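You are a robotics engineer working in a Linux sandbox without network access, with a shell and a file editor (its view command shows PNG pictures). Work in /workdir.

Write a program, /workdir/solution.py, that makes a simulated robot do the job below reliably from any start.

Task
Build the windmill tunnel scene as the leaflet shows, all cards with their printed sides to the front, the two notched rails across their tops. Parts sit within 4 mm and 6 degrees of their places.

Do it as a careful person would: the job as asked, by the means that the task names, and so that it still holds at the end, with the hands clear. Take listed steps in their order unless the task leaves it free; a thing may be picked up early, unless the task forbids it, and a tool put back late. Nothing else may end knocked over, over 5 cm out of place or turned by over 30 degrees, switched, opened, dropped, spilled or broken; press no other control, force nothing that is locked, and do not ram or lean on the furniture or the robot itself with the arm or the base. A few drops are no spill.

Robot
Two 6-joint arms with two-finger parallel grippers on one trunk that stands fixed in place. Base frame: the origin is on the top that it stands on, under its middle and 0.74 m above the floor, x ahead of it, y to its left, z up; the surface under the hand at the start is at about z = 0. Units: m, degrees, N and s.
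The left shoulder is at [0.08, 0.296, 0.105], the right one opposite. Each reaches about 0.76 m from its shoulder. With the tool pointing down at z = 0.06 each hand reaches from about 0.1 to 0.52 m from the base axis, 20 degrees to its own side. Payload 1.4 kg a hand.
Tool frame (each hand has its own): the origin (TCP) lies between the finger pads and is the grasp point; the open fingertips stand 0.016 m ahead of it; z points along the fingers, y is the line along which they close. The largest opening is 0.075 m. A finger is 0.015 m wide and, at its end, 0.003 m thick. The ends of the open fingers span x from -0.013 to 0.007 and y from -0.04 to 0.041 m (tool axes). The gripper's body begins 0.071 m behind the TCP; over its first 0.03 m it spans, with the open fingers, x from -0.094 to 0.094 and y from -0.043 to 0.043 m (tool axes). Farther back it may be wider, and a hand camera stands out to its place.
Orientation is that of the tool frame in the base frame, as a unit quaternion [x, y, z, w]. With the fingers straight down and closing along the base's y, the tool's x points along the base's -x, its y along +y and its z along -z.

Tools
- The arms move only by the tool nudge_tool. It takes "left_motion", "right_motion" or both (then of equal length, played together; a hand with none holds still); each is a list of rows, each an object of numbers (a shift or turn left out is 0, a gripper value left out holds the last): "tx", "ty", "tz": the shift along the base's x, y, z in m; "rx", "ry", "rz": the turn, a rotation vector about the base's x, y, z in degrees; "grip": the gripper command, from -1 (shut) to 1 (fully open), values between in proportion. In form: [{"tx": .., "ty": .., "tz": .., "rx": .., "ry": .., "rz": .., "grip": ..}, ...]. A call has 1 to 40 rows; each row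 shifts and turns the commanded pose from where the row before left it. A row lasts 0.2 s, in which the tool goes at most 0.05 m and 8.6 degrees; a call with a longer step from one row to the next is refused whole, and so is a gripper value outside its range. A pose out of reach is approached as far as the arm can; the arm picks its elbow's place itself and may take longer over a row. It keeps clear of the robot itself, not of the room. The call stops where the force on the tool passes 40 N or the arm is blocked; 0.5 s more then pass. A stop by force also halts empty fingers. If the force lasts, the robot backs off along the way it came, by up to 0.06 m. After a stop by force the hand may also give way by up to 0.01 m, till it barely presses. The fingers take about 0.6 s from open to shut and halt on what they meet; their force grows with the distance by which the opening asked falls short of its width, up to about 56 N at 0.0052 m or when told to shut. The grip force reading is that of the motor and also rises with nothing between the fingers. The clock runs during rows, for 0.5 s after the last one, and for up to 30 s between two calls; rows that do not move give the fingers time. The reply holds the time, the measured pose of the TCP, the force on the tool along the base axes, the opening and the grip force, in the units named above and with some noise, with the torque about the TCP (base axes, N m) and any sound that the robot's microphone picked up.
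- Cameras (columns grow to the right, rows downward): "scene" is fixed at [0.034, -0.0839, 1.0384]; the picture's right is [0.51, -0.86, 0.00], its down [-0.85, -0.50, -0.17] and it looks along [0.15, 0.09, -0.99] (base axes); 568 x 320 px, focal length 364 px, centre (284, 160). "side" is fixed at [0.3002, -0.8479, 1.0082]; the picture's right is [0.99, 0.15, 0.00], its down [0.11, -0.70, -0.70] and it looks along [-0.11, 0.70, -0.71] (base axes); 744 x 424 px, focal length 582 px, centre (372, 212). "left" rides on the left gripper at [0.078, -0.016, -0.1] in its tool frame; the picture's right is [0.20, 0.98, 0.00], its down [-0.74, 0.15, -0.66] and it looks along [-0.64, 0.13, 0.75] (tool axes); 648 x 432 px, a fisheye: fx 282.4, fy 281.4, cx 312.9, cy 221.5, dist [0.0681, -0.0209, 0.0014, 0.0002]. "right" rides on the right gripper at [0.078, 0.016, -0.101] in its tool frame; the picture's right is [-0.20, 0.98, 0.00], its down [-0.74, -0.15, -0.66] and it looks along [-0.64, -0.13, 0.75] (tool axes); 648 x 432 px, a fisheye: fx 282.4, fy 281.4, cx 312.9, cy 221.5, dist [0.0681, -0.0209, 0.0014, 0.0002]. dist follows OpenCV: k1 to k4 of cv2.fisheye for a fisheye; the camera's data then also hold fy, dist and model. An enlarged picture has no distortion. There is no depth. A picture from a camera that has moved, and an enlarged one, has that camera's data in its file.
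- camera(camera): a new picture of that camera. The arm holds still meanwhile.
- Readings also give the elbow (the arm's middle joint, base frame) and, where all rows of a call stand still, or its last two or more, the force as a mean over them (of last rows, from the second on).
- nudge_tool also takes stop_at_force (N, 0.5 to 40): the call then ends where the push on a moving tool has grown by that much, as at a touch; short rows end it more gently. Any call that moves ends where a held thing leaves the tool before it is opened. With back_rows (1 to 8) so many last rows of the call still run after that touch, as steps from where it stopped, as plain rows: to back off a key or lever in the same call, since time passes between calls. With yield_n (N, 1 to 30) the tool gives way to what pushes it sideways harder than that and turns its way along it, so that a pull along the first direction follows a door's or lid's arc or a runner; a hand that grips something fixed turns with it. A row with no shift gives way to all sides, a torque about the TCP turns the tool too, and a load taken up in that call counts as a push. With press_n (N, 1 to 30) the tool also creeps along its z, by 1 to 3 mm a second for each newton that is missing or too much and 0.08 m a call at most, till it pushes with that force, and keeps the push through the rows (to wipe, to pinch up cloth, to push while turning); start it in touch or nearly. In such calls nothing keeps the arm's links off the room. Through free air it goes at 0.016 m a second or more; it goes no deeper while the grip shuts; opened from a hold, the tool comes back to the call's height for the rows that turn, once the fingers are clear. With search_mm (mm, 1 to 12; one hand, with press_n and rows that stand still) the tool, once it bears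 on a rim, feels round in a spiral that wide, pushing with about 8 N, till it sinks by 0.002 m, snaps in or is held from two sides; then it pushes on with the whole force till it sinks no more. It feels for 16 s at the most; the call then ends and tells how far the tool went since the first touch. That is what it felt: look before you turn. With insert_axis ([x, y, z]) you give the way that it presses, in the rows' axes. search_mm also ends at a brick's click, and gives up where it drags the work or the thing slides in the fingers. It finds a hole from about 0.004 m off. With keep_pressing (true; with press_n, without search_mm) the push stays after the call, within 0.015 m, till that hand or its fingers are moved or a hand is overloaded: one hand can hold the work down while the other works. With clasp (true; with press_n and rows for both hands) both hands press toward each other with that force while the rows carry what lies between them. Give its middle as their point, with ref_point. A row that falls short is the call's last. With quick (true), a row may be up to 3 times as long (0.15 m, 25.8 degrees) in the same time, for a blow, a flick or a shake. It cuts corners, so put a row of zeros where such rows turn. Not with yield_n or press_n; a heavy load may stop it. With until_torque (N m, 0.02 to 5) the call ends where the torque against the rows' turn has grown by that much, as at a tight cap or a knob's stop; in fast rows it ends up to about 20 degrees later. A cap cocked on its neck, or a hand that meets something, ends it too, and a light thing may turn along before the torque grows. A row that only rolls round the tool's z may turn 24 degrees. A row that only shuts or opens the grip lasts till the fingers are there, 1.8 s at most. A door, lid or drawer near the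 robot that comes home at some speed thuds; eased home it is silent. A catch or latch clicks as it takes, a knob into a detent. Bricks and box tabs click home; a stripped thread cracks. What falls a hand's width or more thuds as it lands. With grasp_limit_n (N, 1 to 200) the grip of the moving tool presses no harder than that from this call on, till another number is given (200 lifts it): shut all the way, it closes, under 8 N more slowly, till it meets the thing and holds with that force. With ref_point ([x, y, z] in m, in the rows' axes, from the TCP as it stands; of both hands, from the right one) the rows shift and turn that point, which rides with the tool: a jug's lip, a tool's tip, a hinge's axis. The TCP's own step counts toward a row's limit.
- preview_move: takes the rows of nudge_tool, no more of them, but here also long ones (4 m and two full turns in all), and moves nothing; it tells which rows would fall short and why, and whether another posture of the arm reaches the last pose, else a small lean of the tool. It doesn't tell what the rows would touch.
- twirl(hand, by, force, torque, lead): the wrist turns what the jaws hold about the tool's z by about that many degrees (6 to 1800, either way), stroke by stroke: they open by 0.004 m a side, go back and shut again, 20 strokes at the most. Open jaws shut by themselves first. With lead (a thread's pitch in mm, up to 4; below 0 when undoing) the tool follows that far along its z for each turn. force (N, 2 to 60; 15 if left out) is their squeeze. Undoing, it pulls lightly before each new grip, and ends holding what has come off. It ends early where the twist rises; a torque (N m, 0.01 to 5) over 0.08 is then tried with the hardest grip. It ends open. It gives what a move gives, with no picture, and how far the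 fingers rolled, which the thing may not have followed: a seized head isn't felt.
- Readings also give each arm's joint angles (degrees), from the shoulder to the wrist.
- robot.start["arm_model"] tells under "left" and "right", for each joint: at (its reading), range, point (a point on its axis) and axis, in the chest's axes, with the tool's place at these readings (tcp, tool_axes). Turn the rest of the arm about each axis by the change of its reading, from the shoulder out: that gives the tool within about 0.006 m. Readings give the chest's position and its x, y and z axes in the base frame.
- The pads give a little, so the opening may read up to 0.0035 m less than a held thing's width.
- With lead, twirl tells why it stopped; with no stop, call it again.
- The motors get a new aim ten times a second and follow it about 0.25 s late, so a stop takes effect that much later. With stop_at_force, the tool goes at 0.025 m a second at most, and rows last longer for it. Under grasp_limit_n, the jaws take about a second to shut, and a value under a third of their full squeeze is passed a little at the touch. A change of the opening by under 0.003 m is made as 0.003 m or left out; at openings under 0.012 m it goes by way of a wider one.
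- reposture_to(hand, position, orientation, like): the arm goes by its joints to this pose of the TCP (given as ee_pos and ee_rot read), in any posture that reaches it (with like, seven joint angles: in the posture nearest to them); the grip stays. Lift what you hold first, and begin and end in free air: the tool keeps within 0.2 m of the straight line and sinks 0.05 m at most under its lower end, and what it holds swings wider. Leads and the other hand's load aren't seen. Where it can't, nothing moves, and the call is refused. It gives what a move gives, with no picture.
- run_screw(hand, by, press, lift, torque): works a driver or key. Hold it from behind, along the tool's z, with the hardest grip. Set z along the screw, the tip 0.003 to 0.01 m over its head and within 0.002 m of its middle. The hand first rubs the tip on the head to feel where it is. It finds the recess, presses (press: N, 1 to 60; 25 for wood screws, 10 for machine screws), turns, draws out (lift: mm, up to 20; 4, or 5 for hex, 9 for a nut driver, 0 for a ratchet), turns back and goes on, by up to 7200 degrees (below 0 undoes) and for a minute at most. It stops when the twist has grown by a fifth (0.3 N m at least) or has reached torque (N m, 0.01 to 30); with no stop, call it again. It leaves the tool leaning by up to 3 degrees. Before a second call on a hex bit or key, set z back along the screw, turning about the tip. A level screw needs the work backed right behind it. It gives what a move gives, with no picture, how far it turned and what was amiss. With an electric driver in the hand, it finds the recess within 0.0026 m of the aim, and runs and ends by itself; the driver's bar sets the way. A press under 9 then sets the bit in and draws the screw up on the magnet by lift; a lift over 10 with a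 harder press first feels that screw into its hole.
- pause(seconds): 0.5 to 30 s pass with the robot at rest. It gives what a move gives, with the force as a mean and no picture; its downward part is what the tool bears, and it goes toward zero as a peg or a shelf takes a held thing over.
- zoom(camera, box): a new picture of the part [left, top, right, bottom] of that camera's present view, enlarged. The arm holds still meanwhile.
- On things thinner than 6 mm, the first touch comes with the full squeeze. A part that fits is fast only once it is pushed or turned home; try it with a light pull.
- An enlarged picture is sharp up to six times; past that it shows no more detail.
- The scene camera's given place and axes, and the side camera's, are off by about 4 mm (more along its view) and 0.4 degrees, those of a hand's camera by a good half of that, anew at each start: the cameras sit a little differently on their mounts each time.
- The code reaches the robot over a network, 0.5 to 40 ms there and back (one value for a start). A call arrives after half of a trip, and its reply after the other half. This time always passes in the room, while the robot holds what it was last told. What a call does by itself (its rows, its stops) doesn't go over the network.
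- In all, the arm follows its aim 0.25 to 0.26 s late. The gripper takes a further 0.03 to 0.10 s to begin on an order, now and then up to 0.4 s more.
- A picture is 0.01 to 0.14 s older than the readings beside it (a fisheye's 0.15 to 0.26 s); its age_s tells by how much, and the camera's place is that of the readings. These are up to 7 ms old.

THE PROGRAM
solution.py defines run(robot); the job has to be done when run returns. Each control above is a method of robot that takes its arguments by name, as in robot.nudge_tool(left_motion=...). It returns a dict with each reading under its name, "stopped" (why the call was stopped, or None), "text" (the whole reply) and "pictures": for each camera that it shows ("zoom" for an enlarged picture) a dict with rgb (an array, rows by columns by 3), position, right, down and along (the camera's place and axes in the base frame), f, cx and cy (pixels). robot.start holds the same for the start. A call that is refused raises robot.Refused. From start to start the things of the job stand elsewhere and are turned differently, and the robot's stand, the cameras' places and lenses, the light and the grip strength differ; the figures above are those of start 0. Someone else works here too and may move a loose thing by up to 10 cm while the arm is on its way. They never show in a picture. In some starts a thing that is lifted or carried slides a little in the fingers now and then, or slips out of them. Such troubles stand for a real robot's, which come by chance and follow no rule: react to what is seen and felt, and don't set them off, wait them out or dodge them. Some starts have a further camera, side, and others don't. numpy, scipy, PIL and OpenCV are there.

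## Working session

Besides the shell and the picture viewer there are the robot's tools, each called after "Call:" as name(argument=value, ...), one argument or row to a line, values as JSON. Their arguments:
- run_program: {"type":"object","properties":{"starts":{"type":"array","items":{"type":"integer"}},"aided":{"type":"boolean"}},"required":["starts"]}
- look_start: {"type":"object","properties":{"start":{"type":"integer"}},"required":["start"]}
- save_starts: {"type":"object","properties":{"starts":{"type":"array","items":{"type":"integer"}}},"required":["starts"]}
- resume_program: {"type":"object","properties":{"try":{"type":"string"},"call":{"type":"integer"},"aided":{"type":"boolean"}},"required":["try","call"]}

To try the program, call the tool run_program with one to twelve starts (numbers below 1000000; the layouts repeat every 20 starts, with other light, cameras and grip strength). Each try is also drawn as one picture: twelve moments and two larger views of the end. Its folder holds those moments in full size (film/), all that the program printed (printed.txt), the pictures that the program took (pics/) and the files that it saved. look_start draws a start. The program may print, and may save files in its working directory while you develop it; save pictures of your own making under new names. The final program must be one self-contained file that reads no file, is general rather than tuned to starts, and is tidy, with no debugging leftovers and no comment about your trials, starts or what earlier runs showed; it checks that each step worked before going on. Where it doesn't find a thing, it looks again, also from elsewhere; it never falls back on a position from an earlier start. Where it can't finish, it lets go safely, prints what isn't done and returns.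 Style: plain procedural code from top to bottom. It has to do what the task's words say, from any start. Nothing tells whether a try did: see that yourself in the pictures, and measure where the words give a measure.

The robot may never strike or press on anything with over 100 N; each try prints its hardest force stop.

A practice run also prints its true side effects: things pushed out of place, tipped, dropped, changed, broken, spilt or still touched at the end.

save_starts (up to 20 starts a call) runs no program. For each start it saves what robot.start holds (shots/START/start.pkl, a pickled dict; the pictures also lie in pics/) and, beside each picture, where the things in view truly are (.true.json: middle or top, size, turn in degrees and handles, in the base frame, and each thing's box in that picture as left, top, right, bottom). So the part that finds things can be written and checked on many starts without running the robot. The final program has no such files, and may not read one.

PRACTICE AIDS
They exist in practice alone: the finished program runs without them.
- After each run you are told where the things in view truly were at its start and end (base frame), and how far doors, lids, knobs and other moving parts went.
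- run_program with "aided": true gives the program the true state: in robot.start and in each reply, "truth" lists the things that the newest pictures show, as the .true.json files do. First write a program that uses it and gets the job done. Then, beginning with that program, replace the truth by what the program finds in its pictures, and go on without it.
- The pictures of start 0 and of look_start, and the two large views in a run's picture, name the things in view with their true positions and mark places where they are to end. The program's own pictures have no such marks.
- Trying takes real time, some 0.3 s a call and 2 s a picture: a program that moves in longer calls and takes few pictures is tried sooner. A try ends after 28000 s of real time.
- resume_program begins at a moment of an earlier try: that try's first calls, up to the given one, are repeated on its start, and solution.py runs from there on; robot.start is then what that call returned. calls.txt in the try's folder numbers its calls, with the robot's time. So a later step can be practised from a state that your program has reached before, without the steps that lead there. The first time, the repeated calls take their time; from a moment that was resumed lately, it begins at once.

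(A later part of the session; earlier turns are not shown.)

```bash
cd /workdir && ls && cat build.sh && wc -l src/*.py dev/debug.py
```

```text
build.sh
dev
pics
runs
shots
solution.py
src
start0
#!/bin/bash
# usage: build.sh [extra files]   (development build with debug helpers)
cd /workdir; cat src/[a-z]_*.py dev/debug.py "$@" > solution.py; python3 -c "import ast;ast.parse(open('solution.py').read())"
   89 src/a_geo.py
   81 src/b_arm.py
  144 src/c_shapes.py
  244 src/d_fit.py
  386 src/e_move.py
  182 src/g_look.py
  165 src/g_survey.py
   74 src/g_tune.py
  156 src/h_task.py
  151 src/i_do.py
   76 src/j_run.py
   54 dev/debug.py
 1802 total
```

```bash
cd /workdir && cat src/a_geo.py src/b_arm.py src/c_shapes.py
```

```text
"""Builds the windmill tunnel scene: tea light, six scene cards, two rails, title card.

The scene camera finds the parts roughly. A hand camera then fits the parts' known shapes to its
picture, which steers every grasp and every insertion and shows afterwards whether it worked.
Lengths are in metres and angles in radians; a pose is a 4 x 4 matrix.
"""
from contextlib import suppress

import cv2
import numpy as np
from scipy.optimize import least_squares, linear_sum_assignment
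from scipy.spatial import ConvexHull
from scipy.spatial.transform import Rotation

MM = 0.001
DEG = np.pi / 180
X, Y, Z = np.eye(3)


# ---------------------------------------------------------------- poses

def shift(x=0.0, y=0.0, z=0.0):
    T = np.eye(4)
    T[:3, 3] = x, y, z
    return T


def turn(axis, angle, about=(0, 0, 0)):
    """Turn about a unit axis through a point; an array of angles gives an array of poses."""
    a = np.asarray(angle, float)[..., None, None]
    K = np.array([[0, -axis[2], axis[1]], [axis[2], 0, -axis[0]], [-axis[1], axis[0], 0]])
    T = np.zeros(a.shape[:-2] + (4, 4))
    T[..., :3, :3] = np.eye(3) + np.sin(a) * K + (1 - np.cos(a)) * (K @ K)
    T[..., :3, 3] = about - T[..., :3, :3] @ np.asarray(about, float)
    T[..., 3, 3] = 1
    return T


def frame(axes, origin):
    """The pose with these x, y and z axes, made exactly square."""
    T = shift(*origin)
    T[:3, :3] = Rotation.from_matrix(np.array(axes, float).T).as_matrix()
    return T


def on_table(x, y, yaw):
    return shift(x, y) @ turn(Z, yaw)


def inv(T):
    return np.linalg.inv(T)


def moved(T, points):
    return np.asarray(points) @ np.swapaxes(T[..., :3, :3], -1, -2) + (T[..., None, :3, 3] if T.ndim > 2 else T[:3, 3])


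def rotvec(T):
    return Rotation.from_matrix(T[..., :3, :3]).as_rotvec()


def yaw_of(T):
    return np.arctan2(T[1, 0], T[0, 0])


def level(T, height=0.0):
    return on_table(T[0, 3], T[1, 3], yaw_of(T)) @ shift(z=height)


def screw(d):
    """The pose for a shift and a rotation vector, six numbers."""
    T = shift(*d[:3])
    T[:3, :3] = cv2.Rodrigues(np.asarray(d[3:], float))[0]
    return T


def between(A, B, s):
    T = shift(*(A[:3, 3] + s * (B[:3, 3] - A[:3, 3])))
    T[:3, :3] = A[:3, :3] @ Rotation.from_rotvec(s * rotvec(inv(A) @ B)).as_matrix()
    return T


def unit(v):
    return v / (np.linalg.norm(v, axis=-1, keepdims=True) + 1e-12)


def wrap(angle):
    return (angle + np.pi) % (2 * np.pi) - np.pi


# ---------------------------------------------------------------- arm kinematics

JOINTS = [0, 1, 3, 4, 5, 6]                             # the third of the seven readings is fixed
SQUARE = np.array([0, 0, 90, 90, 90, 0]) * DEG          # upper arm upright, tool straight down


def link_poses(arm, q):
    """For joint angles (..., 6): how each of the six links has moved from the model's posture."""
    T, links = np.eye(4), []
    for i in range(6):
        T = T @ turn(arm["axis"][i], q[..., i] - arm["at"][i], arm["point"][i])
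        links.append(T)
    return links


def forward(arm, q):
    return link_poses(arm, q)[-1] @ arm["tool"]


def make_arm(start, side):
    """The arm's model, restated for the square posture."""
    model = start["arm_model"][side]
    chest = frame(start["chest axes"], start["chest position"])
    arm = dict(side=side, at=np.radians(model["at"])[JOINTS], limits=np.radians(model["range"])[JOINTS],
               axis=unit(np.array(model["axis"])[JOINTS] @ chest[:3, :3].T),
               point=moved(chest, np.array(model["point"])[JOINTS]),
               tool=chest @ frame(model["tool_axes"], model["tcp"]))
    links = link_poses(arm, SQUARE)
    arm.update(command=arm["at"].copy(), at=SQUARE, tool=links[-1] @ arm["tool"],
               axis=np.array([np.round(T[:3, :3] @ a) for T, a in zip(links, arm["axis"])]),
               point=np.array([moved(T, p) for T, p in zip(links, arm["point"])]))
    arm["tool"][:3, :3] = np.round(arm["tool"][:3, :3])
    arm["point"][:, 1] = arm["tool"][1, 3] = arm["point"][0, 1]
    arm["point"][5, 2] = arm["point"][4, 2]
    return arm


def inverse(arm, T):
    """Joint angles for tool poses (..., 4, 4), whatever their limits; NaN where the arm is too short."""
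    foot, shoulder, elbow, pitch, _, wrist = arm["point"]
    sign = arm["axis"].sum(axis=1)
    w = T[..., :3, :3] @ moved(inv(arm["tool"]), wrist) + T[..., :3, 3] - foot
    azimuth = np.arctan2(w[..., 1], w[..., 0])
    R = turn(Z, -azimuth)[..., :3, :3] @ T[..., :3, :3] @ arm["tool"][:3, :3].T
    tip = np.arctan2(R[..., 0, 2], R[..., 2, 2])
    lean = np.arcsin(np.clip(-R[..., 1, 2], -1, 1))
    roll = np.arctan2(R[..., 1, 0], R[..., 1, 1])
    upper, fore, hand = [v[2] + 1j * v[0] for v in (elbow - shoulder, pitch - elbow, wrist - pitch)]
    goal = (w[..., 2] + foot[2] - shoulder[2] + 1j * (np.hypot(w[..., 0], w[..., 1]) + foot[0] - shoulder[0])
            - hand * np.exp(1j * tip))
    cosine = (abs(goal) ** 2 - abs(upper) ** 2 - abs(fore) ** 2) / (2 * abs(upper) * abs(fore))
    bend = np.arccos(np.where(abs(cosine) < 1, cosine, np.nan)) - np.angle(fore / upper)
    lift = np.angle(goal) - np.angle(upper + fore * np.exp(1j * np.nan_to_num(bend)))
    return SQUARE + sign * np.stack([azimuth, lift, bend, tip - lift - bend, lean, roll], axis=-1)


def tool_at(arm, q):
    """Where the tool really is at these readings, as far as the calibration tells."""
    return arm["shift"] @ forward(arm, q + arm["error"])


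def tool_of(arm):
    return tool_at(arm, arm["read"])


def joints_for(arm, T):
    """The readings at which the tool would be at T."""
    return inverse(arm, inv(arm["shift"]) @ T) - arm["error"]


def real_joints(arm, q):
    return inverse(arm, tool_at(arm, np.nan_to_num(q)))


def slack(arm, q, bend=0.0):
    """How far the joints, as read and as they really stand, are from a limit or the elbow from the least bend."""
    low, high = arm["limits"].T
    room = lambda q: np.nan_to_num(np.minimum(q - np.maximum(low, [-4, -4, bend, -4, -4, -4]), high - q), nan=-1).min(axis=-1)
    return np.minimum(room(q), room(real_joints(arm, q)) + 1.5 * DEG)


# ---------------------------------------------------------------- the kit's shapes
# Every part has its origin in the middle of its underside, z up and x toward the back of the scene.

ORDER = ["blue", "red", "green", "yellow", "pink", "cream"]         # from the back slot forward
SLOT_X = dict(zip(ORDER + ["title"], np.array([44, 22, 0, -22, -44, -66, -95]) * MM))
BASE_TOP, BASE_FLOOR = 24 * MM, 8 * MM
RACK_TOP, RACK_FLOOR, RACK_PITCH = 19 * MM, 5 * MM, 36 * MM
CARD_W, CARD_H, CARD_T = 130 * MM, 116 * MM, 2.6 * MM
TITLE_W, TITLE_H, TITLE_T = 70 * MM, 36 * MM, 2.3 * MM
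RAIL_L, RAIL_H, RAIL_T, RAIL_Y = 136 * MM, 24 * MM, 12 * MM, 45 * MM
LIGHT_R, LIGHT_H, RECESS_X, RECESS_R = 19 * MM, 17 * MM, 82 * MM, 20.7 * MM
RECESS_FLOOR, RAIL_SEAT = 15.5 * MM, BASE_FLOOR + CARD_H - 14.5 * MM
CHAMFER, SLOT_W = 1 * MM, 2.8 * MM
OUTLINE, LIP = 0, 1             # kinds of edge: between two faces of a part, or round a dark opening


def box_corners(low, high):
    return np.array([[x, y, z] for x in (low[0], high[0]) for y in (low[1], high[1]) for z in (low[2], high[2])])


def prism_edges(ring, across, thickness, closed=True):
    """Edges (end, end, normal, normal, kind) of a flat part; its ring has the material on its left."""
    ring, half, edges = np.array(ring, float), across * thickness / 2, []
    sides = list(zip(ring, np.roll(ring, -1, axis=0)))[:None if closed else -1]
    normals = [unit(np.cross(b - a, across)) for a, b in sides]
    for i, (a, b) in enumerate(sides):
        edges += [(a + s * half, b + s * half, normals[i], s * across, OUTLINE) for s in (-1, 1)]
        if (closed or i) and np.cross(normals[i - 1], normals[i]) @ across > 0.4:
            edges.append((a - half, a + half, normals[i - 1], normals[i], OUTLINE))
    return edges


def block_edges(length, width, bottom, top):
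    ring = [(x * length / 2, y * width / 2, (bottom + top) / 2) for x, y in ((-1, -1), (1, -1), (1, 1), (-1, 1))]
    return prism_edges(ring, Z, top - bottom)


def lip_edges(ring):
    """Edges round an opening in a level top; the second normal points into the opening."""
    ring = np.array(ring, float)
    return [(a, b, Z, unit(np.cross(Z, b - a)), LIP) for a, b in zip(ring, np.roll(ring, -1, axis=0))]


def slot_edges(x, length, width, top):
    return lip_edges([(x + i * width / 2, j * length / 2, top - CHAMFER) for i, j in ((-1, -1), (1, -1), (1, 1), (-1, 1))])


def circle(radius, z, x=0.0, n=20):
    a = np.arange(n) * 2 * np.pi / n
    return np.stack([x + radius * np.cos(a), radius * np.sin(a), z + 0 * a], axis=1)


def make_shape(edges, low, high, colour, probes=(), piece=14 * MM):
    """Cuts the edges into short pieces. Probes are points that show the part's colour."""
    rows = []
    for a, b, n1, n2, kind in edges:
        n = max(1, round(np.linalg.norm(b - a) / piece))
        rows += [np.r_[a + (b - a) * (i + 0.5) / n, (b - a) / n / 2, n1, n2, kind] for i in range(n)]
    return dict(pieces=np.array(rows), low=np.array(low, float), high=np.array(high, float), colour=colour,
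                probes=np.array(probes if colour else (), float).reshape(-1, 3))


def base_shape():
    edges, probes = block_edges(0.218, 0.152, 2 * MM, BASE_TOP), []
    for name, x in SLOT_X.items():
        edges += slot_edges(x, (TITLE_W if name == "title" else CARD_W) + 1 * MM, SLOT_W, BASE_TOP)
    edges += lip_edges(circle(RECESS_R, BASE_TOP - CHAMFER, RECESS_X, 12))
    probes = [(x, y, BASE_TOP) for x in np.arange(-99, 100, 22) * MM for y in np.linspace(-70, 70, 5) * MM]
    shape = make_shape(edges, (-0.109, -0.076, 0), (0.109, 0.076, BASE_TOP), "brown", probes, 20 * MM)
    return {**shape, "floor": BASE_FLOOR, "card slots": [SLOT_X[name] for name in ORDER], "title slots": []}


def rack_shape(slots):
    """The rack with four slots has a short one in front, for the title card."""
    length, x = slots * RACK_PITCH - 8 * MM, (np.arange(slots) - (slots - 1) / 2) * RACK_PITCH
    shape = make_shape(block_edges(length, 0.148, 0, RACK_TOP), (-length / 2, -0.074, 0), (length / 2, 0.074, RACK_TOP),
                       None, piece=18 * MM)
    return {**shape, "floor": RACK_FLOOR, "card slots": x[-3:], "title slots": x}


def card_shape(colour):
    w, h = CARD_W / 2, CARD_H
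    notch = np.array([(8.5, 0), (6.5, 2), (6.5, 5), (-6.5, 5), (-6.5, 2), (-8.5, 0)]) * MM
    ring = [(-w, 0), (w, 0), (w, h)] + [(c + y, h - d) for c in (RAIL_Y, -RAIL_Y) for y, d in notch] + [(-w, h)]
    probes = [(0, y * MM, h) for y in (-62, -56, *range(-34, 35, 5), 56, 62)]
    return make_shape(prism_edges([(0, y, z) for y, z in ring], X, CARD_T), (-CARD_T / 2, -w, 0), (CARD_T / 2, w, h),
                      colour, probes)


def title_shape():
    w, h = TITLE_W / 2, TITLE_H
    edges = prism_edges([(0, -w, 0), (0, w, 0), (0, w, h), (0, -w, h)], X, TITLE_T)
    return make_shape(edges, (-TITLE_T / 2, -w, 0), (TITLE_T / 2, w, h), "white",
                      [(0, y * MM, h - 2 * MM) for y in range(-30, 31, 6)], 8 * MM)


def rail_shape():
    notch = [(-5.8, 0), (-1.4, 5.8), (-1.4, 9.5), (1.4, 9.5), (1.4, 5.8), (5.8, 0)]
    ring = [(-68, 0)] + [(c + x, z) for c in range(-55, 56, 22) for x, z in notch] + [(68, 0), (68, 24), (-68, 24)]
    edges = [e for e in prism_edges([(x * MM, 0, z * MM) for x, z in ring], -Y, RAIL_T)
             if e[0][1] == e[1][1] or abs(e[0][0]) > 65 * MM]           # not those that cross inside the notches
    return make_shape(edges, (-RAIL_L / 2, -RAIL_T / 2, 0), (RAIL_L / 2, RAIL_T / 2, RAIL_H), None, piece=12 * MM)


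def light_shape():
    r = LIGHT_R
    return make_shape(prism_edges(circle(r * 1.02, LIGHT_H / 2), Z, LIGHT_H), (-r, -r, 0), (r, r, LIGHT_H), "white",
                      circle(r * 0.7, LIGHT_H, n=10), 20 * MM)


def thing(name, kind, shape, T=shift(z=-1), on=None, rest=None):
    """A part, with the base or rack that it stands in, its seat's pose there, and how far off its pose may be."""
    return dict(name=name, kind=kind, shape=shape, T=T, on=on, rest=rest, doubt=5 * MM, missed=0, failures=[])


def make_kit():
    """The kit's parts, kept out of the way under the table till they are found. The cards get their names later."""
    parts = [thing("base", "base", base_shape())]
    for rack in (thing("rack 2", "rack", rack_shape(4)), thing("rack 1", "rack", rack_shape(3))):
        parts.append(rack)
        for x in rack["shape"]["title slots"]:
            name, kind, shape = (("card %d" % len(parts), "card", card_shape(None)) if x in rack["shape"]["card slots"]
                                 else ("title", "title", title_shape()))
            parts.append(thing(name, kind, shape, on=rack["name"], rest=shift(x, 0, RACK_FLOOR)))
    parts += [thing("light", "light", light_shape())] + [thing("rail %d" % n, "rail", rail_shape()) for n in (1, 2)]
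    return {part["name"]: part for part in parts}


# The finger, seen from the side: distance from its tip, its thickness, and its far edge along the tool's x.
FINGER = np.array([[0, 2.5, -8], [12, 4.5, -19], [25, 7.5, -31], [35, 11, -39], [45, 15, -49], [57, 20, -62],
                   [70, 26, -94], [88, 28, -99]]) * MM
TIP = 16 * MM


def hand_hulls(opening):
    """Convex pieces of the gripper in the tool frame, as corner points."""
    hulls = [box_corners((-0.1, -0.047, -0.097), (0.007, 0.047, -0.073))]
    for s in (-1, 1):
        for part in (FINGER[:3], FINGER[2:6], FINGER[5:]):
            hulls.append(np.array([(x, s * (opening / 2 + y), TIP - d) for d, thick, far in part
                                   for x in (far, 7 * MM) for y in (0, thick)]))
    return hulls
```

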